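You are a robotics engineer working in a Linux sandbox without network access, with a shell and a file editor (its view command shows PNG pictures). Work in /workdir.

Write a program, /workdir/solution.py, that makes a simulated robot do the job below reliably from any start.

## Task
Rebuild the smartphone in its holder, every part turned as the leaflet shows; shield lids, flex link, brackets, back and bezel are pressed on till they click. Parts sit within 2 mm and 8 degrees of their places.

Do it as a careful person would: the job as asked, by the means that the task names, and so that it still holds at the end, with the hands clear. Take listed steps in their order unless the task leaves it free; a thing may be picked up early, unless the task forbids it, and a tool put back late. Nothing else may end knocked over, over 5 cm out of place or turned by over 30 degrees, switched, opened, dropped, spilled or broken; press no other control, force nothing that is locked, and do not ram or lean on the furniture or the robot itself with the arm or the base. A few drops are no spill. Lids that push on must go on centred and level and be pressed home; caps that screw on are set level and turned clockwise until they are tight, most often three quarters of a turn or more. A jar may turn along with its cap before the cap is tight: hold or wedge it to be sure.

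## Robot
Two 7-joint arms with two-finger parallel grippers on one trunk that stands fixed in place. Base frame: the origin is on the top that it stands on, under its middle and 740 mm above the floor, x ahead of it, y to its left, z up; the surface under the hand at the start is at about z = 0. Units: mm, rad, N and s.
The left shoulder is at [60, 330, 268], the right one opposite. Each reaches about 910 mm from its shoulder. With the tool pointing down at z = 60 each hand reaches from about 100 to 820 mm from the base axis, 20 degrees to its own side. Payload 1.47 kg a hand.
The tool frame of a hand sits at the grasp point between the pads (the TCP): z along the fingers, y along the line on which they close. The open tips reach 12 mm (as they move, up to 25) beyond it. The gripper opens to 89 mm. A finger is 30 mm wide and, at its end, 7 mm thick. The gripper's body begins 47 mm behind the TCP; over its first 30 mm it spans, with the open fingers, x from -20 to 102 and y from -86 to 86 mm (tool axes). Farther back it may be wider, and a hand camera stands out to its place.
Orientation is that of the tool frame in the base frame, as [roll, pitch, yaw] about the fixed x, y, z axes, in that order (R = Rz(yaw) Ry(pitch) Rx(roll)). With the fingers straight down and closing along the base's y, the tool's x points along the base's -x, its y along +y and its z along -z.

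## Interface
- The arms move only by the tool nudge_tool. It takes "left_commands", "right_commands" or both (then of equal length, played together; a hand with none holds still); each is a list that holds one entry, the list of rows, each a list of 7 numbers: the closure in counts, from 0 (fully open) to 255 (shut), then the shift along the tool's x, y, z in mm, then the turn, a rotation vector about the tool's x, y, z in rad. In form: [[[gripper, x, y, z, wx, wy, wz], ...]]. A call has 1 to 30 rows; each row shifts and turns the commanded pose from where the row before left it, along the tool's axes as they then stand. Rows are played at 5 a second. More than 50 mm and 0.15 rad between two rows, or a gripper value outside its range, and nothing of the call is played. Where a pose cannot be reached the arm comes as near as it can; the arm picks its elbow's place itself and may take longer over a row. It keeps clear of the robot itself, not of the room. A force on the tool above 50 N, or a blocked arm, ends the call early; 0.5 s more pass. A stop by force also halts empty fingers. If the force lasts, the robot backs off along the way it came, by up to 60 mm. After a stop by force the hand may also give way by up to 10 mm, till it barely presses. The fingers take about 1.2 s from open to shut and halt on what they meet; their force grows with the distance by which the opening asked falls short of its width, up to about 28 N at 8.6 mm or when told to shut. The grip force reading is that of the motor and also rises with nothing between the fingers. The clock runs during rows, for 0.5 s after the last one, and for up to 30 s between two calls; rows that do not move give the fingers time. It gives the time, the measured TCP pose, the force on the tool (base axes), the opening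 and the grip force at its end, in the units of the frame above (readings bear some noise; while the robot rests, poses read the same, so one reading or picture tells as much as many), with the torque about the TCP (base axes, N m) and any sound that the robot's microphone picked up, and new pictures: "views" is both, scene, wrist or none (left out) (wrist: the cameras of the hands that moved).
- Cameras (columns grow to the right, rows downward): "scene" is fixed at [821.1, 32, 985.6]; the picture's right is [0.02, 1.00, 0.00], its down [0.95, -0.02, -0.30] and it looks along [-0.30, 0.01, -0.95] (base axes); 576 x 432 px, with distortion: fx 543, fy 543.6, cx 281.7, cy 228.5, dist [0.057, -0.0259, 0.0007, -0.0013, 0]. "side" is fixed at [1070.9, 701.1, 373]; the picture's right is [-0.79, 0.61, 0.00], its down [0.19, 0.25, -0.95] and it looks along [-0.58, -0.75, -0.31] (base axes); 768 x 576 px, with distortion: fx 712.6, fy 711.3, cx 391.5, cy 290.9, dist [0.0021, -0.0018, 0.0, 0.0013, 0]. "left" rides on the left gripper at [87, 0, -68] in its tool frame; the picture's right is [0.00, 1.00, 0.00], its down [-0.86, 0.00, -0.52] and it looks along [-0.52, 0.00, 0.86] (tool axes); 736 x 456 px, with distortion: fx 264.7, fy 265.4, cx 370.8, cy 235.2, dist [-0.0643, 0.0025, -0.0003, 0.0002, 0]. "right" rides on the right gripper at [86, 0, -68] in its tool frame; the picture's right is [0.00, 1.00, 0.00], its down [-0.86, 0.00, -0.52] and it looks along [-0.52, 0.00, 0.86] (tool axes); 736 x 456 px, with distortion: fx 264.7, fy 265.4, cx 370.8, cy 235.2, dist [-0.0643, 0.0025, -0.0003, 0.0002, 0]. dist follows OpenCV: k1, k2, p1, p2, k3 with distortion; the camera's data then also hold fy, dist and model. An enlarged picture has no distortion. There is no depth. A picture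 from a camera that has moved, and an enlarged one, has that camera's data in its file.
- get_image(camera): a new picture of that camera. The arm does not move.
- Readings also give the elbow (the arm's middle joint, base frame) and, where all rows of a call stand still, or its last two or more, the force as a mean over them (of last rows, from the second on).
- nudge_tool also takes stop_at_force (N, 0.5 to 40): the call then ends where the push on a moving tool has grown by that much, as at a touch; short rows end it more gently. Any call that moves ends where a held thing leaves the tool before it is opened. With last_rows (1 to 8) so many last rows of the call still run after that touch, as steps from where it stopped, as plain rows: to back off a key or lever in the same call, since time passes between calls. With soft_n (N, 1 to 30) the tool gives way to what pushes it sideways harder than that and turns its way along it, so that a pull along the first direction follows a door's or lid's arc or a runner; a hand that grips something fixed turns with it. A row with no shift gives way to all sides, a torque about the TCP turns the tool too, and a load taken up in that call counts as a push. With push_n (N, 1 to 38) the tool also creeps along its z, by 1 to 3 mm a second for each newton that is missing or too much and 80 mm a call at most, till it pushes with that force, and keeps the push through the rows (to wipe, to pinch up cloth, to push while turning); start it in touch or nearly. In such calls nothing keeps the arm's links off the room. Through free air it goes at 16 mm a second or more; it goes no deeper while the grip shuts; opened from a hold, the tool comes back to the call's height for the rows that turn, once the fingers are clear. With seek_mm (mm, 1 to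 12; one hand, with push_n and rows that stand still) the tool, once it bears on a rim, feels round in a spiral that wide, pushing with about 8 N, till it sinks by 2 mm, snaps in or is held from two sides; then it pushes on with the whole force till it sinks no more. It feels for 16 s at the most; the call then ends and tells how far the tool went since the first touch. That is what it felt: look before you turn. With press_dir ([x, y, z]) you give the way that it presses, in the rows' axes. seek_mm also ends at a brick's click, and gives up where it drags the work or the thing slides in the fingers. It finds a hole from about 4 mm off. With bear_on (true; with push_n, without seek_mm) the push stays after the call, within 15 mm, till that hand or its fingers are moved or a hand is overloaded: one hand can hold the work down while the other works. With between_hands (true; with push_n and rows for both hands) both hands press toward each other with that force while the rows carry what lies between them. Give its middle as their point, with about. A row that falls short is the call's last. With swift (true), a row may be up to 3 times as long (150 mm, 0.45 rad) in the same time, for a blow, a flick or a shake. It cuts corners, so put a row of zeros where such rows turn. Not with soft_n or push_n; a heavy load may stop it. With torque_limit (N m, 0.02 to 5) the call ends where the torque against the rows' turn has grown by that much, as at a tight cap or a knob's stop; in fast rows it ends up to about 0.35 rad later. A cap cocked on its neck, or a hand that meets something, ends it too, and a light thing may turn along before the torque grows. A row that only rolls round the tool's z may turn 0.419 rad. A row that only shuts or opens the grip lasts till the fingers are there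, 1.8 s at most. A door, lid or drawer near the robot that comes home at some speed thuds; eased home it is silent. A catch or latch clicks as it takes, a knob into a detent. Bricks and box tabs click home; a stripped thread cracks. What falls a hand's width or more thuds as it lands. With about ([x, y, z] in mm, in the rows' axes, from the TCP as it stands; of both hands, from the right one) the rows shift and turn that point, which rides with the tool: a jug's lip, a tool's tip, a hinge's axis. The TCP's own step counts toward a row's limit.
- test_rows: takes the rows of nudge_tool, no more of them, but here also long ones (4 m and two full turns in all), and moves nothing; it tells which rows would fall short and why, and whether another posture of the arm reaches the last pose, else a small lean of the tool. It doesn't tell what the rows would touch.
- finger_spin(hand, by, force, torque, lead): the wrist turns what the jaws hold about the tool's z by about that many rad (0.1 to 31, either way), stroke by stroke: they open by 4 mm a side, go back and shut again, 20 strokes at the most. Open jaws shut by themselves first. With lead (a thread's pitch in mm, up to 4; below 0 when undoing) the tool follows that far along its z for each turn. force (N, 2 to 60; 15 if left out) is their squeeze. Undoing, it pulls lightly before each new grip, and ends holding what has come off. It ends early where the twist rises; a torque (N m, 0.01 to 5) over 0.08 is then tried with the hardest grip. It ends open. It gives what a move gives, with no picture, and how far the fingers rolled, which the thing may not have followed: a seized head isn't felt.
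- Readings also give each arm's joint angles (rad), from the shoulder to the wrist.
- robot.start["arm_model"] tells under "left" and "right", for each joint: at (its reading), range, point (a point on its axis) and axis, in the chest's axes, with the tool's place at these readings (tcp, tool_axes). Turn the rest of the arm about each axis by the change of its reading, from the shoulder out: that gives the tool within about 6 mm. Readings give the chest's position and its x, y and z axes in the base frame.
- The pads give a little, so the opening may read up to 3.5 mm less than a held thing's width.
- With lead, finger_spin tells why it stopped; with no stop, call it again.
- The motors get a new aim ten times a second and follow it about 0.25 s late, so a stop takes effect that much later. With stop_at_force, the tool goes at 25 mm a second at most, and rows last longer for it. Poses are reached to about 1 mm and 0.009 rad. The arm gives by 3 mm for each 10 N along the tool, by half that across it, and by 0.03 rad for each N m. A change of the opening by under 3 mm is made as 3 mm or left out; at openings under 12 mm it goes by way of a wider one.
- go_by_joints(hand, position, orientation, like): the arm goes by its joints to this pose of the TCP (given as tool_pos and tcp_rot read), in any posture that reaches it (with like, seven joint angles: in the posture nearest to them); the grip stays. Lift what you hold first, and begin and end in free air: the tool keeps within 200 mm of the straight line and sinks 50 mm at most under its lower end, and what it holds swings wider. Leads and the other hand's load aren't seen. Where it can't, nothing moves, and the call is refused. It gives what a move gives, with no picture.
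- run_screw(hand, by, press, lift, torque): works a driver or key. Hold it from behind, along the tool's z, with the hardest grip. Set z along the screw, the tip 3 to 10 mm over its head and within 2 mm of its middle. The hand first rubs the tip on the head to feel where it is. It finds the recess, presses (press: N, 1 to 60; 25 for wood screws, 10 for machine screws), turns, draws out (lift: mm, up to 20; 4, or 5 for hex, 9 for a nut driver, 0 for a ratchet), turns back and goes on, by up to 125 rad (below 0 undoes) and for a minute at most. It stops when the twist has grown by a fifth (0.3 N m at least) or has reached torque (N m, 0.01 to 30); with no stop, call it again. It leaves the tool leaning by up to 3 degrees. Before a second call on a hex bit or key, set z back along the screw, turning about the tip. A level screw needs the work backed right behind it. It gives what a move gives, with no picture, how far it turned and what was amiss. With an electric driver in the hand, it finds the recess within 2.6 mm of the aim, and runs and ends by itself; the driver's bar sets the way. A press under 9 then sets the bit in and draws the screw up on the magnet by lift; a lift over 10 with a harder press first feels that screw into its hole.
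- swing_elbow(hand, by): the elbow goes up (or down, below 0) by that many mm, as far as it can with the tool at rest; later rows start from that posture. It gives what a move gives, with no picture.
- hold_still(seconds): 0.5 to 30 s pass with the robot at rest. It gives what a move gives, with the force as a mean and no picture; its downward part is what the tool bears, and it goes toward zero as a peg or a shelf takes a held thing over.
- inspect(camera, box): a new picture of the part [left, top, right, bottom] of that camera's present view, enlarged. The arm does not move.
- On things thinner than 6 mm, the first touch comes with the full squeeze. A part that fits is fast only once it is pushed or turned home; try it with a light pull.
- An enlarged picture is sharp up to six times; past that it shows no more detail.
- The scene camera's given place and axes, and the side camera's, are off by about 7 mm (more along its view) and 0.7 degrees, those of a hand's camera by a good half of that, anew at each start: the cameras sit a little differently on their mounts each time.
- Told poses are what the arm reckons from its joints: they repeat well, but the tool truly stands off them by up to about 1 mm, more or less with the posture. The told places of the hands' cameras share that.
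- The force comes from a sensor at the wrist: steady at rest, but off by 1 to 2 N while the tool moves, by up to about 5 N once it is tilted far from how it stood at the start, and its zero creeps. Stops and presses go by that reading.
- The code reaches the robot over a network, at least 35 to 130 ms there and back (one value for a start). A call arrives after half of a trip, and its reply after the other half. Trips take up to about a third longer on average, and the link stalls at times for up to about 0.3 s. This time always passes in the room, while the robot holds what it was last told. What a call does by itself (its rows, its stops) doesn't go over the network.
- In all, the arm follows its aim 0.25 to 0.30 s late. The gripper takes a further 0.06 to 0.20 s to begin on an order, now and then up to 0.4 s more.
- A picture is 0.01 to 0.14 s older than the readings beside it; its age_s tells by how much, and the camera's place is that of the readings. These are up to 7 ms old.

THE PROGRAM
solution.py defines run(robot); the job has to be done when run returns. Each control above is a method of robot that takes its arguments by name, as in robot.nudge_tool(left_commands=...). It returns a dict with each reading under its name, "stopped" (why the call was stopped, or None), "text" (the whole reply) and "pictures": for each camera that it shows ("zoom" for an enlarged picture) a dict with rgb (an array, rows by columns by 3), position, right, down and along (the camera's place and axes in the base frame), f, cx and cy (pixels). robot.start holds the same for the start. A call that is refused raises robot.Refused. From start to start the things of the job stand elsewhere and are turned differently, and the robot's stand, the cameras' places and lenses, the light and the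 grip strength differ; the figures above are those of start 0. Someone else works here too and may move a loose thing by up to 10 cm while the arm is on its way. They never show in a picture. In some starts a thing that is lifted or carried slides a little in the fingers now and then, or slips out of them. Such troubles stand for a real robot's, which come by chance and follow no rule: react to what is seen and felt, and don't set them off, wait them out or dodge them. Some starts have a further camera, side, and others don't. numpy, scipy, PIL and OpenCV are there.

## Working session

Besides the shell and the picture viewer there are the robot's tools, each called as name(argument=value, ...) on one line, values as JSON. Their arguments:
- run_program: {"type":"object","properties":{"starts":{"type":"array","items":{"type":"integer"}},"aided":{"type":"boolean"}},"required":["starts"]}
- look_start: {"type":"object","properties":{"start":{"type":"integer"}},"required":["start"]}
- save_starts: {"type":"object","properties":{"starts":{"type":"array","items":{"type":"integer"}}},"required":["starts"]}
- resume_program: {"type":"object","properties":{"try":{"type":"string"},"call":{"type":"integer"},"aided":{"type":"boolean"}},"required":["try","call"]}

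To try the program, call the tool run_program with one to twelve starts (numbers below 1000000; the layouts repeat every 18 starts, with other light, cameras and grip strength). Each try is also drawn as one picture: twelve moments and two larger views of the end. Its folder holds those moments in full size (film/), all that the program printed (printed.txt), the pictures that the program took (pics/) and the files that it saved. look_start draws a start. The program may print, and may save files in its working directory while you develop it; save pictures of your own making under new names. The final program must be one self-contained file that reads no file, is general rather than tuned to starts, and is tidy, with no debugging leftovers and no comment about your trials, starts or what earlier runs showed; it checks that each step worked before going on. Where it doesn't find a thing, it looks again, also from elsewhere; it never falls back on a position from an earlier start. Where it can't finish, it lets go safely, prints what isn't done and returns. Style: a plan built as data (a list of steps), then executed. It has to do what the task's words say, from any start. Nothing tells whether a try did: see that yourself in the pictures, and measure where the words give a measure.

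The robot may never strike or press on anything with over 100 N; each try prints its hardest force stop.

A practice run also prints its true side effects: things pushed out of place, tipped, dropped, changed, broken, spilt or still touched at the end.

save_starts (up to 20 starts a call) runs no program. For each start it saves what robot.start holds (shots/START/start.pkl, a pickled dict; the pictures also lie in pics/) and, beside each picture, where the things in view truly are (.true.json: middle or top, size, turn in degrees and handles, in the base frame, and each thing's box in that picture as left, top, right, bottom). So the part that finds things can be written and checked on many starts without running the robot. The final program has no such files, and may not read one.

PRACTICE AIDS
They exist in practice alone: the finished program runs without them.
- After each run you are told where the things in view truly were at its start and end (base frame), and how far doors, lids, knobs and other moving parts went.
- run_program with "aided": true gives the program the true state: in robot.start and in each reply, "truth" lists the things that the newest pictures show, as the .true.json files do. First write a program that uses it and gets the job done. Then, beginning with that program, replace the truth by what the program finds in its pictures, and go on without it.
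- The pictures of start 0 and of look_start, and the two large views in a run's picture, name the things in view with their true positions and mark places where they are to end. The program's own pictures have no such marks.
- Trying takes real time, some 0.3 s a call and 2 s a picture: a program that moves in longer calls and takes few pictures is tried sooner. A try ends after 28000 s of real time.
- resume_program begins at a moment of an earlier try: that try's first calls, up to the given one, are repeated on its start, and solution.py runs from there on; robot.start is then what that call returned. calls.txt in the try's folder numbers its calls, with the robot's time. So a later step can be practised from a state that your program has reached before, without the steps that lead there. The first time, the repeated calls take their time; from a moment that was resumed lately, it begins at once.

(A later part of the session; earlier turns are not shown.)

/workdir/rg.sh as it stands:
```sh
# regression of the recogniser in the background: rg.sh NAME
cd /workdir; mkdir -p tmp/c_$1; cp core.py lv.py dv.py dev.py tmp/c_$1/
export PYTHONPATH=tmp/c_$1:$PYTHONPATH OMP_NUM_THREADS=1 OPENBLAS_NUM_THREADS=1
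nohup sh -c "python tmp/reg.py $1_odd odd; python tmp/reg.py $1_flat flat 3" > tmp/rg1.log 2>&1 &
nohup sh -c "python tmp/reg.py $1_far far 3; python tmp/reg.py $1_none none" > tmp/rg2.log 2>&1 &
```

```bash
cd /workdir && sh rg.sh n3; cat src/g_bench.py src/h_stock.py
```

```text
# ---------------------------------------------------------------- the bench: arms, leaflet and holder

STATIONS = (110, -110, 330, -330, 550, -550)
OTHER_STATIONS = (10, 220, -220, 440, -440)
NEAR, FAR, STRIP = 270, 730, 110


class Bench:
    """Knows where the holder stands and what is in it. One arm works at a time, and the other is parked."""

    def __init__(self, robot):
        self.arms = [Arm(robot, side) for side in ("left", "right")]
        self.arm, self.parked = self.arms[0], set()
        self.frames, self.seated = {}, []

    @property
    def frame(self):
        """The frame's pose, as the working arm has it."""
        return self.frames[self.arm]

    @property
    def mat(self):
        return self.frame.p[2] - FRAME_HEIGHT

    @property
    def riders(self):
        return [(part.shape, Pose(part.seat)) for part in self.seated]

    @property
    def other(self):
        return next(arm for arm in self.arms if arm is not self.arm)

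    @property
    def tippy(self):
        return [part.shape.bounds(Pose(part.seat)) for part in self.seated if part.tippy]

    def built(self, frame=Pose(), without=None):
        return FRAME.blocks(frame) + [b for part in self.seated if part is not without
                                      for b in part.shape.blocks(frame @ Pose(part.seat))]

    def on_holder(self, place, margin=0):
        return np.all(np.abs(self.frame.inv(place)[:2]) < FRAME.size[:2] / 2 + margin)

    def mistaken(self, sighting):
        """Whether what was seen is in truth the leaflet or a part in its seat."""
        place = self.frame.inv(sighting.middle)
        return self.arm.leaflet.distance(sighting.middle) < 2 or any(
            np.linalg.norm(place - part.seat - part.shape.middle) < 3
            or not part.shape.boxes[0].placed(Pose(part.seat)).distance(place) for part in self.seated)

    def use(self, arm):
        for other in self.arms:
            if other is not arm:
                self.park(other)
        self.parked.discard(arm)
        self.arm = arm
        return arm

    def easiest(self, options):
        """The cost, arm and choice of the best of the options, each a cost, the tool poses it needs and a choice."""
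        winner = np.inf, None, None
        for cost, tools, choice in sorted(options, key=lambda option: option[0]):
            for arm in self.arms:
                total = cost + 0.2 * (arm is not self.arm)
                for tool in tools:
                    total += arm.strain(tool) if total < winner[0] else 0
                if total < winner[0]:
                    winner = total, arm, choice
        return winner

    def arm_for(self, y):
        """The working arm if that line of the table suits it, else the other."""
        return self.use(self.arm if y * self.arm.sign > -60 else self.other)

    def park(self, arm):
        if arm not in self.parked:
            arm.travel(upright(360, 480 * arm.sign, 360, np.pi + 0.4 * arm.sign))
            self.parked.add(arm)

    def overview(self, y, reach):
        """A picture of the strip of table across y, from high above."""
        arm = self.arm
        arm.set_opening(FULL_WIDTH)
        arm.face(np.array([(NEAR + FAR) / 2, y, 0]), np.pi + arm.sign * np.pi / 2 * np.array(SIGNS), 300, 0, -0.33)
        return arm.look([(x, y + s * reach, 0) for x in (NEAR, FAR) for s in SIGNS], 0)

    def find_leaflet(self):
        """Learn where the leaflet stands, which the arms have to keep clear of."""
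        arm = self.arm
        for x, y, z in ((330, 130, 450), (380, 220, 480), (380, 150, 400)):
            arm.travel(upright(x, y, z, np.pi, 0.25))
            view = arm.look([(250, side, height) for side in (-400, 600) for height in (0, 300)])
            sheet, score = find_sheet(view)
            log('leaflet', fmt(sheet), round(score, 2)); keep('leaf', view, P=sheet)  # DEV
            if score > 0.5:
                for each in self.arms:
                    each.leaflet = block(sheet, (-210, -155, -8), (210, 148.5, 0))
                return
        raise Setback("the leaflet was not found")

    def find_holder(self):
        arm = self.use(self.arm)
        for y in arm.sign * np.array([80, -120, 280, 0]):
            plan = Plan(self.overview(y, 200), ((NEAR + FAR) / 2, y, FRAME_HEIGHT + 4), (280, 240), 1.6)
            guess = plan.search(HOLDER, [flat(*plan.middle, yaw) for yaw in spread(2 * np.pi, 0.04)], 1)[0][1]
            arm.face(guess.p, arm.outward(guess.p) + np.array([0, -1, 1]), 230, 0.1)
            view = arm.look_at(FRAME, guess, 25)
            frame, score = max((find_frame_near(view, guess.moved(0, yaw * Z), self.riders) for yaw in (0, np.pi)),
                               key=lambda item: item[1])
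            log('holder', fmt(guess), fmt(frame), round(score, 2)); keep('holder', view, F=frame)  # DEV
            if score > 0.65:
                self.frames = self.frames or dict.fromkeys(self.arms, flat(*guess.p, frame.yaw))
                return self.note_frame(frame)
        raise Setback("the holder was not found")

    def note_frame(self, seen):
        """The holder is loose: follow its slide over the mat."""
        slide = flat(*seen.p[:2], 0, seen.yaw) @ flat(*self.frame.p[:2], 0, self.frame.yaw).inv
        self.frames = {arm: slide @ frame for arm, frame in self.frames.items()}

    def sight_frame(self, view, blocks=()):
        """The frame's exact pose in a close view, or None where the holder has gone."""
        def fitted(start):
            return fit([view], FRAME, start, (1, 1, 0.06, 0.001, 0.001, 0.003), (9, 5, 2.5, 1.5), blocks, self.riders)

        frame, score = fitted(self.frame)
        if score < 0.7:
            starts = (self.frame @ flat(x, y, 0) for x in (-1.5, 0, 1.5) for y in (-1.5, 0, 1.5))
            frame, score = max(map(fitted, starts), key=lambda item: item[1])
        if apart(frame.p, self.frame.p) > 0.8:
            frame, score = fitted(Pose((*frame.p[:2], self.frame.p[2]), frame.R))
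        log('   frame', frame.p - self.frame.p, round(np.degrees(wrap(frame.yaw - self.frame.yaw)), 2), round(score, 2))  # DEV
        if score < 0.5:
            keep('noframe', view, F=frame)  # DEV
            return None
        self.note_frame(frame)
        return frame

    def tied(self, view, blocks=()):
        """The view in the frame's axes, or None where the holder has gone."""
        frame = self.sight_frame(view, blocks)
        return frame and view.relative_to(frame)

    def examine(self, part=None):
        """Views of a part's seat, or of the whole frame, from aslant and from straight above (frame axes)."""
        arm = self.use(self.arm)
        shape, seat = (part or BACK).shape, Pose((part or BACK).seat)
        arm.set_opening(FULL_WIDTH)
        for _ in range(2):
            place, views = self.frame @ seat, []
            yaws = heading(arm.aim) + np.array([0, 1, -1, 2]) * np.pi / 2 if part else place.yaw + np.array([0, np.pi])
            for slant in (0.55, 0):
                arm.face(place(shape.middle), yaws, 140 + shape.radius / 3, slant)
                views.append(self.tied(arm.look_at(shape, place, 35 - shape.radius / 4), shape.blocks(place) if part else ()))
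                if views[-1]: keep('after' if part else 'review', views[-1], part=(part or BACK).name, P=seat)  # DEV
            if all(views):
                return views
            self.find_holder()
        raise Setback("the holder keeps moving")

    def sight_seat(self, views, part):
        """How far a part is from its seat, as the views have it; infinite where it does not show there."""
        blocks, found = self.built(without=part), []
        for shift in (0 * Z, *(2 * sign * axis + Z for axis in (X, Y) for sign in SIGNS)):
            seen, score = fit(views, part.shape, Pose(part.seat + shift), (1, 1, 1, 0.1, 0.1, 0.1), (9, 5, 3, 2, 1.5), blocks)
            found.append((score * colour_score(views, part.shape, seen, blocks) ** 0.7 - 0.08 * shift.any(), seen))
        score, seen = max(found, key=lambda item: item[0])
        log('  seat', part.name, fmt(Pose(part.seat).inv @ seen), round(part.offset(seen), 2), round(score, 2))  # DEV
        return part.offset(seen) if score > 0.35 else np.inf

    def displaced(self):
        """The parts that lie loose and uncovered in the frame and have left their seats."""
        views = self.examine()
        loose = [part for part in self.seated if not part.clicks and views[-1].sees(
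            part.corners() + part.seat + part.shape.size[2] * Z, self.built(without=part)).mean() > 0.6]
        return [part for part in loose if self.sight_seat(views, part) > 1.15]

    def calibrate(self, side):
        """Learn where a hand's camera sits by looking at the frame from all round, and where its tips end."""
        arm = self.use(next(arm for arm in self.arms if arm.side == side))
        stations = [(-2.4, 0.3, 0.55, 170), (-1.9, 0, 0.7, 135), (-1.3, -0.35, -0.1, 150), (-0.6, 0, 0.25, 230),
                    (0.1, 0, 0.7, 130), (0.7, 0.3, 0.55, 190), (1.3, -0.35, -0.1, 150), (2.2, 0, 0.7, 135)]
        arm.set_opening(FULL_WIDTH)
        edges = []
        for wrist, pitch, slant, distance in stations:
            tools = (arm.viewpoint(self.frame.p, arm.outward(self.frame.p) + wrist, distance, s, pitch)
                     for s in (slant, slant - 0.3, slant + 0.3))
            tool = next((tool for tool in tools if arm.strain(tool) < 2.5), None)
            if tool:
                arm.travel(tool)
                view = arm.look_at(FRAME, self.frame)
                seen, score = find_frame_near(view, self.frame)
                log('  cal view', seen.p - self.frame.p, round(score, 2))  # DEV
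                if score > 0.7 and apart(seen.p, self.frame.p) < 18:
                    edges.append(find_edges(view, FRAME, seen, 1.5))
        if len(edges) < 5:
            self.find_holder()
            raise Setback(f"the {side} camera saw too little of the frame")
        self.frames[arm] = solve_camera(arm, self.frame, edges)
        log('cal', fmt(self.frame), arm.camera.p, arm.zoom, len(edges))  # DEV

    def gauge_tips(self):
        """Touch the frame, to learn where the finger tips are in the camera's pictures."""
        arm = self.arm
        arm.set_opening(0)
        arm.travel(min((self.frame @ upright(14, -14, tip_length(0) + 4, k * np.pi / 2) for k in (1, 3)), key=arm.strain))
        touched = arm.feel(7, stride=1)
        frame = self.sight_frame(arm.look_at(FRAME, self.frame))
        tips = arm.pose((0, 0, tip_length(0)))
        arm.set_opening(10)
        arm.rise(20)
        if not (touched and frame):
            self.find_holder()
            raise Setback("the finger tips missed the frame")
        arm.tip_error = frame.inv(tips)[2]
        log('tip error', arm.tip_error)  # DEV


# ---------------------------------------------------------------- the loose parts

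LIKELY, SURE, MARKED = 0.3, 0.5, 0.4
PATCH = 85


class Stock:
    """Finds the loose parts: a survey from high above gives leads, and a close look settles each of them."""

    def __init__(self, bench):
        self.bench = bench
        self.leads, self.spots, self.bare = [], [], []
        self.stands, self.whereabouts, self.fixtures, self.doubted = {}, {}, [], []
        self.strict, self.elusive, self.wary = True, None, 0

    @property
    def wanted(self):
        return [part for part in PARTS if part not in self.bench.seated]

    def blocks(self, without):
        return [b for part, lead in sort_out(self.leads).items() if part is not without and lead.score > SURE
                for b in part.shape.blocks(lead.pose)]

    def forget(self, part):
        self.leads = [lead for lead in self.leads if lead.part is not part]

    def expect_near(self, part, place):
        """The part has left the place where it lay and is now somewhere round this one."""
        self.forget(part)
        self.whereabouts[part] = place

    def expect(self, part, pose):
        self.expect_near(part, pose.p)
        self.leads.append(Sighting(part, pose, 0.9))

    def clear(self, sighting):
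        """Forget what was seen where the sighting is."""
        self.leads = [lead for lead in self.leads if not lead.rivals(sighting)]
        self.spots = [(place, view) for place, view in self.spots if not sighting.covers(place)]

    def take(self, sighting):
        """The part has been picked up; its stand, if it had one, stays behind."""
        part, pose = sighting.part, sighting.pose
        self.clear(sighting)
        self.doubted, self.elusive = [], None
        self.fixtures = [place for place in self.fixtures if not sighting.covers(place)]
        if abs(pose.p[2] - STAND_HEIGHT - self.bench.mat) < 2 and pose.tilt < 0.07 and not self.bench.on_holder(pose.p):
            self.stands.setdefault(part, pose)
        self.expect(part, pose)

    def doubt(self, sighting):
        """What speaks against a sighting: that it has led to nothing, or that an empty stand may look like that."""
        place, plain = sighting.middle, sighting.pose.tilt > 1 and sighting.part in self.whereabouts
        stand = plain and (any(apart(place, fixture) < 8 for fixture in self.fixtures)
                           or any(Sighting(part, pose, 1).covers(place) for part, pose in self.stands.items()))
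        failures = sum(apart(place, other) < 6 for other in self.doubted)
        return 0.25 * stand + 0.05 * min(3, failures) if self.strict else 0.015 * failures

    def survey(self, y):
        """Note the large parts, the small things and the bare places in the strip of table across y."""
        bench = self.bench
        arm = bench.use(bench.arms[int(y < 0)])
        view = bench.overview(y, STRIP + 30)
        middle, half = np.array([(NEAR + FAR) / 2, y, bench.mat]), np.array([(FAR - NEAR) / 2, STRIP + 5])
        self.leads = [lead for lead in self.leads if abs(lead.middle[1] - y) > STRIP - 10]
        self.spots, self.bare = ([item for item in items if abs(item[0][1] - y) > STRIP] for items in (self.spots, self.bare))
        for part in self.wanted:
            if part.large:
                self.leads += recognise([view], part, middle + (STAND_HEIGHT + part.shape.middle[2]) * Z, half - (20, 0))
        plan = Plan(view, middle + 4 * Z, half + 25, 1.0)
        self.bare += [(place, room) for place, room in plan.bare(12) if abs(place[1] - y) <= STRIP]
        large = [lead for lead in sort_out(self.leads).values() if lead.part.large and lead.score > 0.65]
        places = [place for place in plan.spots() if np.all(np.abs(place - middle)[:2] < half)
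                  and not bench.on_holder(place) and not any(lead.covers(place, -1) for lead in large)
                  and (arm.leaflet.pose.inv(place)[2] > 0 or arm.leaflet.distance(place) > 100)]
        places.sort(key=lambda place: place[1])
        self.fixtures += [] if self.whereabouts else places
        keep('over', view, y=y, spots=np.array(places), bare=self.bare)  # DEV
        while places:
            group = places[:1]
            for place in sorted(places[1:], key=lambda other: apart(other, group[0])):
                if np.all(np.ptp([*group, place], axis=0)[:2] < (135, 70)):
                    group.append(place)
            places = [place for place in places if not any(place is member for member in group)]
            zoom = arm.look(group, 22)
            keep('zoom', zoom, y=y, spots=np.array(group))  # DEV
            self.spots += [(place, zoom) for place in group]
            self.leads += [lead for place in group for part in self.wanted if not part.large
                           for lead in self.guess(part, place, zoom, LEVEL)]
        self.leads = [lead for lead in self.leads if lead.score > LIKELY]
        log('survey', y, len(self.spots), [(l.part.name[:9], l.middle[:2].round(), round(l.score, 2)) for l in sort_out(self.leads).values() if abs(l.middle[1] - y) < 115])  # DEV

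    def guess(self, part, place, view, band):
        """Leads for a part at a spot, on the mat or, if it is of the kind that comes on one, on a stand."""
        height = self.bench.mat + STAND_HEIGHT * (part.clicks or part.turns == 1) + part.shape.middle[2]
        return recognise([view], part, np.array([*place[:2], height]), max(12, part.shape.radius), band)

    def comb(self, part, place, spin=0.0):
        """Search the patch round a place, on the mat and on the holder, for a part that lies any way up."""
        bench = self.bench
        arm = bench.arm_for(place[1])
        arm.set_opening(FULL_WIDTH)
        place = np.array([*place[:2], bench.mat])
        arm.face(place, arm.outward(place) + spin + np.array([0, -0.8, 0.8, -1.6, 1.6]), 230 + part.shape.radius, 0.15)
        view = arm.look([place], PATCH + part.shape.radius)
        heights = (0, 12, FRAME_HEIGHT + 2) if bench.on_holder(place, PATCH) else (0,)
        leads = [lead for height in heights for band in (LEVEL, *ASKEW)
                 for lead in recognise([view], part, place + (height + part.shape.middle[2]) * Z, PATCH, band, tries=3)
                 if lead.score > LIKELY and not bench.mistaken(lead)
                 and bench.on_holder(lead.middle, 10 if height else -10) == bool(height)]
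        self.leads += [Sighting(part, lead.pose, lead.score - apart(lead.middle, place) / 1000) for lead in leads]
        keep('comb', view, part=part.name, place=place)  # DEV
        log('comb', place, [(l.middle.round(), round(np.degrees(l.pose.tilt)), round(l.score, 2), self.doubt(l)) for l in sorted(leads, key=lambda l: -l.score)[:5]])  # DEV

    def searches(self, part, last):
        """Ever wider searches for a part that was last seen at a place."""
        lines = [line for stations in (STATIONS, OTHER_STATIONS) for line in sorted(stations, key=lambda y: abs(y - last[1]))]
        patches = [(x, y) for x in np.linspace(NEAR + 70, FAR - 70, 3) for y in np.arange(-560, 561, 160)]
        return [*(partial(self.comb, part, last, spin) for spin in (0, 1.5) if part in self.whereabouts),
                partial(self.survey, np.clip(last[1], -550, 550)), partial(self.comb, part, self.bench.frame.p),
                *(partial(self.survey, line) for line in lines[:6]),
                *(partial(self.comb, part, patch) for patch in sorted(patches, key=partial(apart, last))[:6]),
                *(partial(self.survey, line) for line in lines[6:]),
                *(partial(self.comb, part, patch, 1.5) for patch in sorted(patches, key=partial(apart, last)))]

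    def seek(self, part, wary):
        """The part's sighting from near by and the views behind it, or None; wary counts the setbacks in a row."""
        lead = max((lead for lead in self.leads if lead.part is part), key=lambda lead: lead.score, default=None)
        trusted = lead and lead.score > 0.65
        last = lead.middle if trusted else self.whereabouts.get(part, lead.middle if lead else self.bench.frame.p)
        self.wary, self.strict, tried = wary, part is not self.elusive, []
        found = self.follow(part, SURE, 1 if trusted else 3)
        if not (found or trusted or part in self.whereabouts):
            found = self.follow_odd(part, tried)
        searches = self.searches(part, last)
        for strict, search in [(True, search) for search in searches[:8 * self.strict]] + [(False, s) for s in searches]:
            if found:
                break
            self.strict, self.elusive = strict, None if strict else part
            with suppress(Setback):
                search()
            found = self.follow(part, SURE) or self.follow_odd(part, tried)
        return found

    def follow_odd(self, part, tried):
        """Try the spots that nothing else explains for the part lying askew."""
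        known = [lead for lead in sort_out(self.leads).values() if lead.score > 0.65]
        for place, view in self.spots:
            old = part in self.whereabouts and any(apart(place, fixture) < 3 for fixture in self.fixtures)
            if not (old or any(place is other for other in tried) or any(lead.covers(place, -1) for lead in known)):
                tried.append(place)
                self.leads += [lead for band in ASKEW for lead in self.guess(part, place, view, band)]
        return self.follow(part, LIKELY)

    def follow(self, part, least, count=3):
        """Look closely at the part's best leads."""
        def promise(lead):
            rival = max((other.score for other in self.leads if other.part is not part and other.rivals(lead)), default=0)
            return lead.score - self.doubt(lead) - max(0, rival - lead.score) * (1 if self.strict else 0.4)

        for _ in range(count):
            lead = max((lead for lead in self.leads if lead.part is part), key=promise, default=None)
            if not lead or promise(lead) < least:
                return None
            with suppress(Setback):
                found = self.close_up(lead)
                if found:
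                    return found

    def identify(self, views, parts, place, blocks, askew):
        """The best sighting of each part at a place; one lies face up if its marks show, and none lies below the table."""
        floor = self.bench.mat * self.bench.on_holder(place, 40)
        sightings = [sighting for part in parts for band in (LEVEL, *ASKEW * askew)
                     for sighting in recognise(views, part, place, 14, band, blocks, 3, floor)
                     if not self.bench.mistaken(sighting)]
        proven = [s for s in sightings if s.marks > MARKED and s.score > SURE]
        weighed = []
        for s in sightings:
            blank = s.marks <= MARKED and s.pose.tilt < 1
            outdone = any(p.part is s.part and (p.pose.tilt < 1 or p.score > s.score - 0.15) for p in proven)
            sunk = floor - 1.5 - s.pose(s.part.solid)[:, 2].min()
            odd = s.pose.tilt > 0.03 and (s.pose.tilt < 3.11 or bool(s.part.shape.marks))
            if s in proven or not (blank or outdone):
                weighed.append(Sighting(s.part, s.pose, s.score - 0.08 * odd - 0.04 * max(0, sunk)))
        return sort_out(weighed)

    def close_up(self, lead):
        """Settle what lies at a lead; gives the sighting and the views if it is the lead's part."""
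        bench, part, place = self.bench, lead.part, lead.middle
        rivals = {part} | {other.part for other in self.leads if other.rivals(lead) and other.score > 0.4}
        self.leads = [other for other in self.leads if other.part is not part or not other.rivals(lead)]
        arm = bench.arm_for(place[1])
        arm.set_opening(min(FULL_WIDTH, 30 + part.shape.radius))
        blocks = bench.built(bench.frame) if bench.on_holder(place, 30) else []
        yaws = arm.outward(place) + np.roll([0, 0.8, -0.8, 1.6, -1.6, 2.4, -2.4], -(self.wary % 5))
        views, found = [], {}
        for slant in (0, 0.55, 0.55):
            arm.face(place, yaws, 140 + 40 * slant + part.shape.radius, slant, blocks=blocks)
            views.append(arm.look([place], part.shape.radius + 25))
            keep('close', views[-1], part=part.name, P=lead.pose)  # DEV
            if len(views) > 1 + bool(self.wary or not part.shape.marks):
                found = self.identify(views, rivals, place, blocks, len(views) > 2)
                log('  close', part.name, place, [(s.part.name[:9], s.middle, round(np.degrees(s.pose.tilt)), round(s.score, 2), self.doubt(s)) for s in found.values()])  # DEV
                if part in found and found[part].score > 0.76:
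                    break
            now = arm.outward(place) + wrap(heading(arm.aim) - arm.outward(place))
            yaws = now + (np.array([1.2, -1.2, 0.7, -0.7]) if slant else np.array([0, 0.8, -0.8, 1.6, -1.6]))
        found = {s.part: s for s in found.values() if s.score - self.doubt(s) > SURE - 0.07 * (not self.strict)}
        for sighting in found.values():
            self.clear(sighting)
        self.leads += [Sighting(s.part, s.pose, s.score + 0.3) for s in found.values()]
        return (found[part], views) if part in found else None

    def bare_places(self, part, near, lane):
        """Places where the part can be set down with a lane of that length round it, the best first."""
        others = self.blocks(part) + FRAME.blocks(self.bench.frame)
        need = part.shape.radius + 28 + lane
        rated = [(max(0, need - min(room, *(b.distance(place) for b in others))) / 4 + apart(place, near) / 150, place)
                 for place, room in self.bare]
        return sorted(rated, key=lambda item: item[0])
```

```bash
cd /workdir && cat src/i_job.py
```

```text
# ---------------------------------------------------------------- fitting a part

ATTEMPTS = 24
HARDEST_PRESS = 40.0
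GIVE, SIDE_GIVE, SAG = 0.3, 0.15, 0.025      # mm for each N: the arm along and across the tool, and the holder
TIPPING, LANE = (1.25, 1.42, 1.6), 28.0


class Fitter:
    """Brings one part from wherever it lies into its seat."""

    def __init__(self, bench, stock, part):
        self.bench, self.stock, self.part = bench, stock, part
        self.held, self.failed, self.depth = None, [], part.depth
        self.moves = self.shoves = self.doubts = self.pushes = self.presses = self.upsets = 0

    @property
    def arm(self):
        return self.bench.arm

    @property
    def stuck(self):
        """Whether the part has to come off the holder, so that what lies under it can be checked."""
        return self.upsets >= 3

    def run(self):
        """Tells whether the part is home; if not, it lies clear of the holder."""
        bench, stock, part = self.bench, self.stock, self.part
        trouble, wary = "it would not lie flat", 0
        for arm in bench.arms:
            arm.heard = False
        for _ in range(ATTEMPTS):
            try:
                if wary:
                    self.let_go()
                log('==', part.name, snap(self))  # DEV
                found = stock.seek(part, wary)
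                if not found:
                    trouble = "it was not found"
                    break
                if self.stuck and not bench.on_holder(found[0].middle):
                    return False
                if self.advance(*found):
                    self.upsets += 1
                    self.settle()
                    stock.forget(part)
                    bench.seated.append(part)
                    return True
                wary = 0
            except Setback as setback:
                trouble, wary = setback, wary + 1
                log('SETBACK', setback)  # DEV
        raise Setback(trouble)

    def advance(self, sighting, views):
        """Do what brings the part a step further; tells whether it should now be at its seat."""
        part, pose = self.part, self.on_frame(sighting, views)
        offset = part.offset(pose)
        if offset < 1.0 + 0.3 * part.clicks and self.doubts < 2:
            self.doubts += 1
            return True
        near = offset < 8 or (offset < 16 and pose.tilt < 0.5 and len(self.failed) > 1)
        if near and self.pushes < 4 and (self.failed or not (part.tall or self.stuck)):
            self.push_home(pose)
            return True
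        if offset >= 8 and part.clicks and self.bench.on_holder(sighting.middle, -10):
            self.upsets += 3
        choice = self.choose(sighting, views[0])
        if not isinstance(choice, Grasp):
            self.shove(sighting, *choice)
            return False
        self.take(sighting, choice)
        if not choice.seat:
            self.set_aside(choice.tips)
            return False
        self.put_in(choice)
        return True

    def on_frame(self, sighting, views):
        """The part's pose in the frame's axes; if it lies on the frame, it is measured against that anew."""
        bench, shape = self.bench, self.part.shape
        if bench.on_holder(sighting.middle, -20):
            views = [bench.tied(view, shape.blocks(sighting.pose)) for view in views]
            if all(views):
                pose, _ = fit(views, shape, bench.frame.inv @ sighting.pose, (1, 1, 1, 0.1, 0.1, 0.1), blocks=bench.built())
                sighting.pose = bench.frame @ pose
                log('  on frame', fmt(Pose(self.part.seat).inv @ pose), round(_, 2))  # DEV
        return bench.frame.inv @ sighting.pose

    def let_go(self):
        """After a setback: set down what the hand still holds, and get clear."""
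        arm = self.arm
        if arm.holding:
            self.set_aside()
        else:
            arm.grip(min(FULL_WIDTH, arm.width + 4))
            arm.go(raised(arm.aim))

    def choose(self, sighting, view):
        """Pick the arm, and a grasp for the seat if the part lies well, else one for a bare place or a shove."""
        bench, part, pose = self.bench, self.part, sighting.pose
        around = Surroundings(sighting, view, bench, self.stock.blocks(part), self.failed)
        grasps = rough_grasps(part, self.depth, pose, bench.frame.yaw)
        options = [bench.easiest((around.rate(g, pose), [pose @ g.tool], g) for g in grasps)]
        if options[0][0] > 4.5:
            options.append(bench.easiest((cost + 2.5 + self.shoves, stroke, stroke) for cost, *stroke in around.shoves(pose)))
        if pose.tilt < 0.07 and not self.stuck:
            grasps = [*seat_grasps(part, self.depth, bench.built(), bench.tippy)]
            detour = min(g.cost for g in grasps) + 1.0 + 2 * self.moves + 3 * part.large
            options.append(bench.easiest(
                (around.rate(g, pose) - detour, [pose @ g.tool, bench.frame @ g.seat @ g.tool], g) for g in grasps))
        cost, arm, choice = min(options, key=lambda option: option[0])
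        if cost > HOPELESS + 4 * len(self.failed) * isinstance(choice, Grasp):
            log(' hopeless', [round(float(o[0]), 2) for o in options])  # DEV
            raise Setback("the fingers cannot get at it")
        log(' choose', arm.side, 'costs', [round(float(o[0]), 2) for o in options], *((round(choice.cost, 2), 'w', choice.width, 'tool', fmt(choice.tool), 'seat', bool(choice.seat), 'lift', round(choice.lift, 2), round(choice.floor, 2), 'tips', choice.tips) if isinstance(choice, Grasp) else ('SHOVE', fmt(choice[0]), choice[1].p)))  # DEV
        keep('clutter', view, part=part.name, P=pose, G=pose @ choice.tool if isinstance(choice, Grasp) else choice[0], w=getattr(choice, 'width', 0), chart=np.packbits(around.clutter > 0), n=around.clutter.shape)  # DEV
        bench.use(arm)
        return choice

    def note_failure(self, soles, why):
        self.failed.append(soles)
        raise Setback(why)

    def shove(self, sighting, start, end):
        """Push the part away from what keeps the fingers off it."""
        arm, way = self.arm, end.p - start.p
        self.shoves += 1
        arm.set_opening(0)
        arm.travel(start.moved(22 * Z), start)
        wanted = start.p[2] - tip_length(0)
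        if arm.feel(arm.tip_height - wanted, stride=1):
            if arm.tip_height > wanted + 1.5:
                self.note_failure(arm.pose(finger_soles(0)), "the fingers met something")
            arm.rise(1)
        low = arm.aim
        arm.go(low.moved(way), stride=2, stop_at_force=4)
        log('  shoved', arm.pose.p - low.p, round(arm.tip_height - wanted, 2), arm.reply['stopped'])  # DEV
        self.stock.expect(self.part, sighting.pose.moved(arm.aim.p - low.p - 2.5 * unit(way)))
        back = arm.aim.moved(-3 * unit(way))
        arm.go(back, raised(back))

    def refit(self, sighting, within):
        """Look again at the part, which should be at the sighting's height and within that far of it."""
        bench, shape, pose = self.bench, self.part.shape, sighting.pose
        view = self.arm.look_at(shape, pose)
        blocks = bench.built(bench.frame) if bench.on_holder(pose.p, 30) else []
        starts = pose, search_near(view, shape, pose, within, max(0.4, shape.radius / 60))[1]
        seen, score = max((fit([view], shape, start, (1, 1, 0.02, 0.003, 0.003, 0.05), blocks=blocks) for start in starts),
                          key=lambda item: item[1] - 0.02 * apart(item[0].p, pose.p))
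        keep('refit', view, part=self.part.name, P=seen)  # DEV
        log('  refit', seen.p - pose.p, round(score, 2))  # DEV
        if score * colour_score([view], shape, seen, blocks) ** 0.7 < min(0.35, 0.45 * sighting.score):
            raise Setback("it is no longer there")
        sighting.pose = seen

    def reach_round(self, sighting, grasp):
        """Bring the open fingers down beside the part, and correct the sighting's height by touch."""
        arm, bench, shape = self.arm, self.bench, self.part.shape
        arm.set_opening(min(FULL_WIDTH, grasp.width + grasp.gap))
        tool = sighting.pose @ grasp.tool
        bottom, top = np.sort(shape.bounds(sighting.pose).corners()[:, 2])[[0, -1]]
        arm.travel(tool.moved(max(20, top - lowest(tool) + 15) * Z), tool)
        self.refit(sighting, 5)
        pose, tool = sighting.pose, sighting.pose @ grasp.tool
        arm.go(tool.moved((top + 8 - lowest(tool)) * Z))
        if bottom > bench.mat + 18 or (0.07 < pose.tilt < 3.07 and (self.part.large or bench.on_holder(pose.p, 5))):
            arm.feel(arm.tip_height - tip_level(tool, arm.width), stride=1)
        else:
            stand = STAND_HEIGHT * (abs(bottom - STAND_HEIGHT - bench.mat) < 2)
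            touched = arm.feel(arm.tip_height - bottom + stand + 2)
            error = min((arm.tip_height + height - bottom for height in (0, stand)), key=abs)
            if touched and -3 < error < (1.3 if grasp.seat else 0):
                sighting.pose = pose.moved(error * Z)
            log('  touch', touched, round(error, 2), arm.read('force'))  # DEV
        wanted = tip_level(sighting.pose @ grasp.tool, arm.width)
        if arm.tip_height > max(wanted + grasp.spare + min(0.6, 0.15 * len(self.failed)), bottom + 1):
            log('  above wanted', round(arm.tip_height - wanted, 2))  # DEV
            self.note_failure(grasp.soles(arm.pose), "the fingers met something")
        for step in range(3):
            if abs(wanted - arm.tip_height) < 0.5 or (not step and arm.tip_height > wanted):
                break
            arm.rise(np.round(wanted - arm.tip_height))
        log('  depth error', round(wanted - arm.tip_height, 2))  # DEV

    def draw_out(self, pose):
        """Pull the held part from under the rim of the tray that bears the frame."""
        points = self.bench.frame.inv(pose(self.part.solid))
        inset = np.array([TRAY.w, TRAY.h]) / 2 + 1.5 - np.abs(points[:, :2])
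        under = (points[:, 2] < TRAY.z0 + 1) & np.all(inset > 0, axis=1)
        if under.any():
            k = inset[under].max(0).argmin()
            way = self.bench.frame.R[:, k] * np.sign(points[under, k].mean())
            self.arm.go(self.arm.aim.moved(inset[under, k].max() * way), stride=2, stop_at_force=5)

    def take(self, sighting, grasp):
        """Pick the part up, and note its pose in the tool's axes."""
        arm, part = self.arm, self.part
        self.stock.doubted.append(sighting.middle)
        self.reach_round(sighting, grasp)
        if grasp.seat:
            self.refit(sighting, 1.5)
        self.held, soles = arm.pose.inv @ sighting.pose, grasp.soles(arm.pose)
        arm.grip(grasp.width - SQUEEZE)
        log('  shut', arm.width, arm.read('grip_force'), arm.read('force'))  # DEV
        if self.bench.on_holder(sighting.middle) and arm.width > grasp.width + grasp.gap - PICK_GAP + 1.5:
            arm.grip(grasp.width + grasp.gap)
            self.note_failure(soles, "the fingers caught something else")
        self.draw_out(sighting.pose)
        if not (arm.holding and arm.rise(10) and arm.holding):
            self.failed += [soles] * (self.depth > part.depth)
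            self.depth = min(self.depth + 0.5, part.depth + 1)
            raise Setback("the fingers lost it")
        self.stock.take(sighting)
        self.failed, self.doubts, self.pushes = [], 0, 0
        if grasp.seat:
            if abs(arm.width - grasp.width) > 0.7:
                raise Setback("it sits askew in the fingers")
            grip = Pose((grasp.body.x, grasp.body.y, 0))
            squared = turn(-wrap(self.held.yaw, np.pi / 2) * Z) @ self.held.R
            self.held = Pose((self.held @ grip).p * (1, 0, 1), squared) @ grip.inv
            self.sight_held(arm.look_at(part.shape, arm.pose @ self.held), first=True)

    def sight_held(self, view, first=False):
        """Measure the held part's pose, or check it. To the camera, a sag looks much like a slide along the fingers."""
        shape, pose, reaches = self.part.shape, view.tool @ self.held, (14, 7, 3, 2, 1.5)
        seen, score = fit([view], shape, pose, (1, 1, 1 if self.part is BACK else 0.05, 0.02, 0.02, 0.02), reaches)
        changed = score < 0.3 or np.linalg.norm(seen.p - pose.p) > (1.0 if first else 0.6)
        log('  held', view.tool.R.T @ (seen.p - pose.p), np.degrees(rotvec_of(seen.R @ pose.R.T)), round(score, 2), self.arm.width)  # DEV
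        if changed:
            sagged = (fit([view], shape, pose.moved(-sag * Z), (0.15, 0.15, 1, 0.03, 0.03, 0.02), reaches) for sag in (1, 2, 3))
            seen, score = max((*sagged, (seen, score - 0.05)), key=lambda item: item[1])
            log('  SLID', view.tool.R.T @ (seen.p - pose.p), np.degrees(rotvec_of(seen.R @ pose.R.T)), round(score, 2))  # DEV
        keep('held', view, part=self.part.name, P=seen)  # DEV
        if score < 0.3 or apart(seen.p, pose.p) > 2.5 or seen.tilt > pose.tilt + 0.1:
            raise Setback("it slid in the fingers")
        if first or changed:
            self.held = view.tool.inv @ seen

    def carry(self, goal, low):
        """Travel with the part; if it falls on the way, it is expected near the hand."""
        arm = self.arm
        try:
            arm.travel(goal, low)
        finally:
            if not arm.holding:
                self.stock.expect_near(self.part, (arm.pose @ self.held).p)
        if not arm.holding:
            raise Setback("it slipped out of the fingers")

    def stance(self, yaw, pitch, place):
        """The tool pose in which the held part, or else the hand, touches down at a place."""
        shape, tool = self.part.shape, upright(0, 0, 0, yaw, -pitch)
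        bottom = min(lowest(tool), shape.bounds(tool @ self.held).corners()[:, 2].min())
        return tool.moved((*(place - (tool @ self.held)(shape.middle))[:2], place[2] - bottom))

    def tumble(self, tool):
        """The way in which the held part has to be toppled to lie face up; zero unless it stands on edge."""
        up = (tool @ self.held).R[:, 2]
        return -unit(up * (1, 1, 0)) * (-0.7 < up[2] < 0.5)

    def resting_poses(self, tips):
        """The tool poses in which the held part may be set down, roughly the best first, each after its cost."""
        arm, stand, held = self.arm, self.stock.stands.get(self.part), upright(0, 0, 0, 0) @ self.held
        if stand and held.tilt < 0.3 and abs(wrap(held.yaw, np.pi / 2)) < 0.05:
            for yaw in stand.yaw - held.yaw + np.pi * np.arange(2):
                yield -1, self.stance(yaw, 0, stand.p)
        for pitch in TIPPING if tips else (0,):
            trial = self.stance(0, pitch, 0 * Z)
            lane = LANE * self.tumble(trial).any()
            if pitch <= min(TIPPING) or (lane and lowest(trial) > 1):
                places = self.stock.bare_places(self.part, arm.pose.p, lane)
                for cost, place in places[:30] + places[30::10]:
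                    for wrist in (0, 0.5, -0.5, 1, -1, 1.5, -1.5):
                        tool = self.stance(arm.outward(place) + wrist, pitch, np.array([*place[:2], self.bench.mat]))
                        yield cost + 4 * (max(TIPPING) - pitch), tool.moved(-LANE * self.tumble(tool))

    def set_aside(self, tips=False):
        """Set the held part down on its stand or on a bare place of the mat, with the hand tipped over if need be.

        A part that is left on its edge is let go on the move, so that it tumbles onto its underside.
        """
        arm, bench, part = self.arm, self.bench, self.part
        things = bench.built(bench.frame) + self.stock.blocks(part)
        things += [Block(Pose(place), np.full(3, 8)) for place, _ in self.stock.spots]
        best = np.inf, None
        for cost, tool in self.resting_poses(tips):
            if cost < best[0]:
                sweep = 3.5 * LANE * self.tumble(tool)
                hand = np.vstack([tool(HAND[:, :3]) + t * sweep for t in (0, 0.5, 1)])
                cost += max(0, 6 - min(np.min(thing.distance(hand) - np.tile(HAND[:, 3], 3)) for thing in things))
                if cost < best[0]:
                    cost += 2.5 * max(arm.strain(tool), arm.strain(tool.moved(sweep)) if sweep.any() else 0)
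                    best = min(best, (cost, (tool, sweep)), key=lambda item: item[0])
        if not best[1]:
            raise Setback("there is no bare place for it")
        tool, sweep = best[1]
        log(' aside', round(best[0], 2), fmt(tool), sweep)  # DEV
        self.moves += 1
        self.carry(tool.moved(8 * Z), tool)
        touched = arm.feel(16)
        log('  down', touched, arm.pose.p - tool.p, arm.read('force'), arm.read('joint angles'))  # DEV
        pose, opening = arm.pose @ self.held, min(FULL_WIDTH, arm.width + 6)
        if sweep.any():
            arm.rise(3)
            arm.play([arm.aim.moved(t * sweep / 4) for t in range(1, 5)], openings=(arm.opening, arm.opening, opening + 4))
            log('  swept', arm.reply['stopped'])  # DEV
        arm.grip(opening)
        if tips or sweep.any():
            self.stock.expect_near(part, pose(part.shape.middle) + sweep / 2)
        else:
            self.stock.expect(part, pose)
        arm.go(raised(arm.aim))

    def sight_goal(self, grasp, check=False):
        """The seat's exact pose in a new picture, or None where the holder has gone."""
        arm, bench, part, base = self.arm, self.bench, self.part, self.part.base
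        view = arm.look_at(part.shape, arm.pose @ self.held, 30)
        if check:
            self.sight_held(view)
        blocks = part.shape.blocks(arm.pose @ self.held)
        frame = bench.sight_frame(view, blocks)
        if frame and base:
            seen, score = fit([view], base.shape, frame @ Pose(base.seat), (0.3, 0.3, 0.02, 0.001, 0.001, 0.01),
                              (3, 2, 1.5), blocks + bench.built(frame, base))
            log('     base', fmt((frame @ Pose(base.seat)).inv @ seen), round(score, 2))  # DEV
            frame = seen @ Pose(base.seat).inv if score > 0.5 else frame
        if frame and check: keep('seat', view, part=part.name, P=arm.pose @ self.held, F=frame)  # DEV
        return frame and frame @ grasp.seat

    def over_seat(self, grasp, hover):
        """Carry the part over its seat; gives the seat's exact pose."""
        arm, bench = self.arm, self.bench
        for _ in range(2):
            tool = bench.frame @ grasp.seat @ self.held.inv
            self.carry(tool.moved((hover + 5) * Z), tool)
            seat = self.sight_goal(grasp, check=True)
            if seat:
                return seat
            bench.use(bench.other)
            try:
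                bench.find_holder()
            finally:
                bench.use(arm)
        raise Setback("the holder keeps moving")

    def steer(self, grasp, seat, hover, tolerance):
        """Bring the held part exactly over its seat, by sight for the last bit; gives the seat's pose."""
        arm, part = self.arm, self.part
        for step in range(12):
            goal = seat.moved(hover * Z)
            if part.misfit(arm.pose @ self.held, goal) < 0.6 and abs((arm.pose @ self.held).p[2] - goal.p[2]) < 1:
                seat = self.sight_goal(grasp) or seat
                log('     resight', goal.inv(seat.moved(hover * Z).p))  # DEV
                goal = seat.moved(hover * Z)
            misfit = part.misfit(arm.pose @ self.held, goal)
            shift, rotvec = best_step(arm.pose, self.held, goal, part)
            log('     steer', round(misfit, 2), shift, np.round(rotvec / ANGLE_STEP), arm.read('joint angles') if misfit > 1 else '')  # DEV
            if not arm.holding or not shift[2] and (misfit < tolerance + 0.015 * step or not np.any([shift, rotvec])):
                break
            arm.play([arm.aim.moved(shift, rotvec)], still=2, stop_at_force=4)
        return seat

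    def lower(self, steps):
        """Sink by single millimetres till something is met, and ease off it again; gives the part's lowest pose."""
        arm, free = self.arm, self.arm.read("force")[2]
        for _ in range(steps):
            if arm.holding and arm.read("force")[2] - free < 1.5:
                arm.rise(-1)
        pose = arm.pose @ self.held
        log('     force', round(arm.read("force")[2] - free, 1))  # DEV
        for _ in range(2):
            if arm.read("force")[2] - free > 0.8:
                arm.rise(1)
        return pose

    def put_in(self, grasp):
        """Lower the part into its seat as far as the fingers allow, and let it go."""
        arm, part = self.arm, self.part
        clear = max(part.rim, grasp.lift)
        hover = grasp.floor if grasp.floor > clear else clear + 1.5
        seat = self.over_seat(grasp, hover)
        self.stock.expect(part, seat)
        for attempt in range(5):
            tolerance = 0.15 + 0.04 * attempt
            seat = self.steer(grasp, seat, hover, tolerance)
            log('  steered', fmt(seat.inv @ arm.pose @ self.held))  # DEV
            if part.misfit(arm.pose @ self.held, seat) > 0.6 and arm.holding:
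                continue
            pose = self.lower(int(np.clip(hover - grasp.floor + 0.5, 0, 7)))
            log('     down', (seat.inv @ pose).p, round(part.misfit(pose, seat), 2), 'eased', (seat.inv @ arm.pose @ self.held).p)  # DEV
            if (seat.inv @ pose).p[2] < part.rim - 0.9 or not arm.holding:
                break
            seat = self.sight_goal(grasp) or seat
            log('     seen', (seat.inv @ arm.pose @ self.held).p, round(part.misfit(arm.pose @ self.held, seat), 2))  # DEV
            if part.misfit(arm.pose @ self.held, seat) < tolerance + 0.15 or attempt == 4:
                break
            arm.rise(1)
        arm.grip(grasp.width + RELEASE_GAP)
        arm.rise(25)

    def check(self):
        """See that the part is at its seat; gives how far off it is."""
        offset = self.bench.sight_seat(self.bench.examine(self.part), self.part)
        if offset > 2.6:
            raise Setback("it is not at its seat")
        return offset

    def push_home(self, pose):
        """Push a part that lies on the rim of its seat from the side, till it drops in."""
        arm, bench, part = self.arm, self.bench, self.part
        self.pushes += 1
        self.stock.expect(part, bench.frame @ Pose(part.seat))
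        strokes = sorted(strokes_on(part, pose, bench.built()), key=lambda stroke: -stroke[0])[:12]
        merit, start, end = max(strokes, key=lambda stroke: stroke[0] - 0.3 * arm.strain(bench.frame @ stroke[1]))
        arm.set_opening(0)
        arm.travel((bench.frame @ start).moved(12 * Z), bench.frame @ start)
        frame = bench.sight_frame(arm.look_at(FRAME, bench.frame), part.shape.blocks(bench.frame @ pose))
        if not frame:
            raise Setback("the holder has moved")
        start, end = frame @ start, frame @ end
        drop = np.floor(arm.tip_height - start.p[2] + tip_length(0))
        log('  push', fmt(Pose(part.seat).inv @ pose), round(merit, 2), fmt(frame.inv @ start), round(arm.tip_height - drop - frame.p[2], 2))  # DEV
        if arm.feel(drop, stride=1):
            raise Setback("the fingers met something")
        low, ahead, free = arm.aim, unit(end.p - start.p), arm.read("force")
        for _ in range(20):
            if (arm.pose.p - end.p) @ ahead > 0.2 * self.pushes or np.linalg.norm(arm.read("force") - free) > 6:
                break
            arm.go(arm.aim.moved(ahead), still=2)
            log('  pushed', round((arm.pose.p - end.p) @ ahead, 2), arm.read('force') - free, arm.reply['stopped'])  # DEV
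        arm.go(low, low.moved(28 * Z), still=0)

    def press(self, spot):
        """Press with the shut fingers, ever harder if the part is to click; gives its height over its seat.

        The arm bends sideways under the load, so each step also gives way to the sideways force.
        """
        arm, part, frame = self.arm, self.part, self.bench.frame
        top = np.add(part.seat, (*spot, part.top))
        options = sorted(presses_on(top, self.bench.built()), key=lambda option: -option[1])[:8]
        tool = frame @ max(options, key=lambda option: option[1] - 0.3 * arm.strain(frame @ option[0]))[0]
        arm.set_opening(0)
        arm.travel(tool.moved(7 * Z), tool)
        free = arm.read("force")
        arm.feel(10, stride=1)
        start, highest = arm.aim, 1.95 + 0.2 * self.presses if part.clicks else 2.8
        self.presses += 1
        for steps_left in range(14 if part.clicks else 1, -1, -1):
            force = arm.read("force") - free
            height = frame.inv((*arm.pose.p[:2], arm.tip_height))[2] - top[2] + SAG * force[2]
            step = min(2.0, GIVE * ((HARDEST_PRESS if part.clicks else 7) - force[2]))
            if start is arm.aim: log('     touch', round(height, 2), force)  # DEV
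            if arm.heard or height > highest + 0.6 * (arm.aim is not start) or step < 0.5 or not steps_left:
                break
            arm.play([arm.aim.moved((*(1.5 * SIDE_GIVE * force[:2]), -step))], still=2)
        log('     press', round(height, 2), force, arm.heard, arm.reply['stopped'] or '')  # DEV
        arm.go(start, start.moved(25 * Z), still=0)
        return height

    def settle(self):
        """Make sure that the part is home: by its click if it has one, else by sight."""
        offset = self.check()
        if self.part.clicks:
            heights = [self.press(spot) for spot in self.part.spots if not self.arm.heard]
            home = self.arm.heard or (self.doubts and max(heights) < 0.35)
        else:
            if 1.0 < offset < 1.9:
                self.press((0, 0))
                offset = self.check()
            home = offset < 1.0 + 0.3 * self.doubts
        if not home:
            raise Setback("it did not go home")
```

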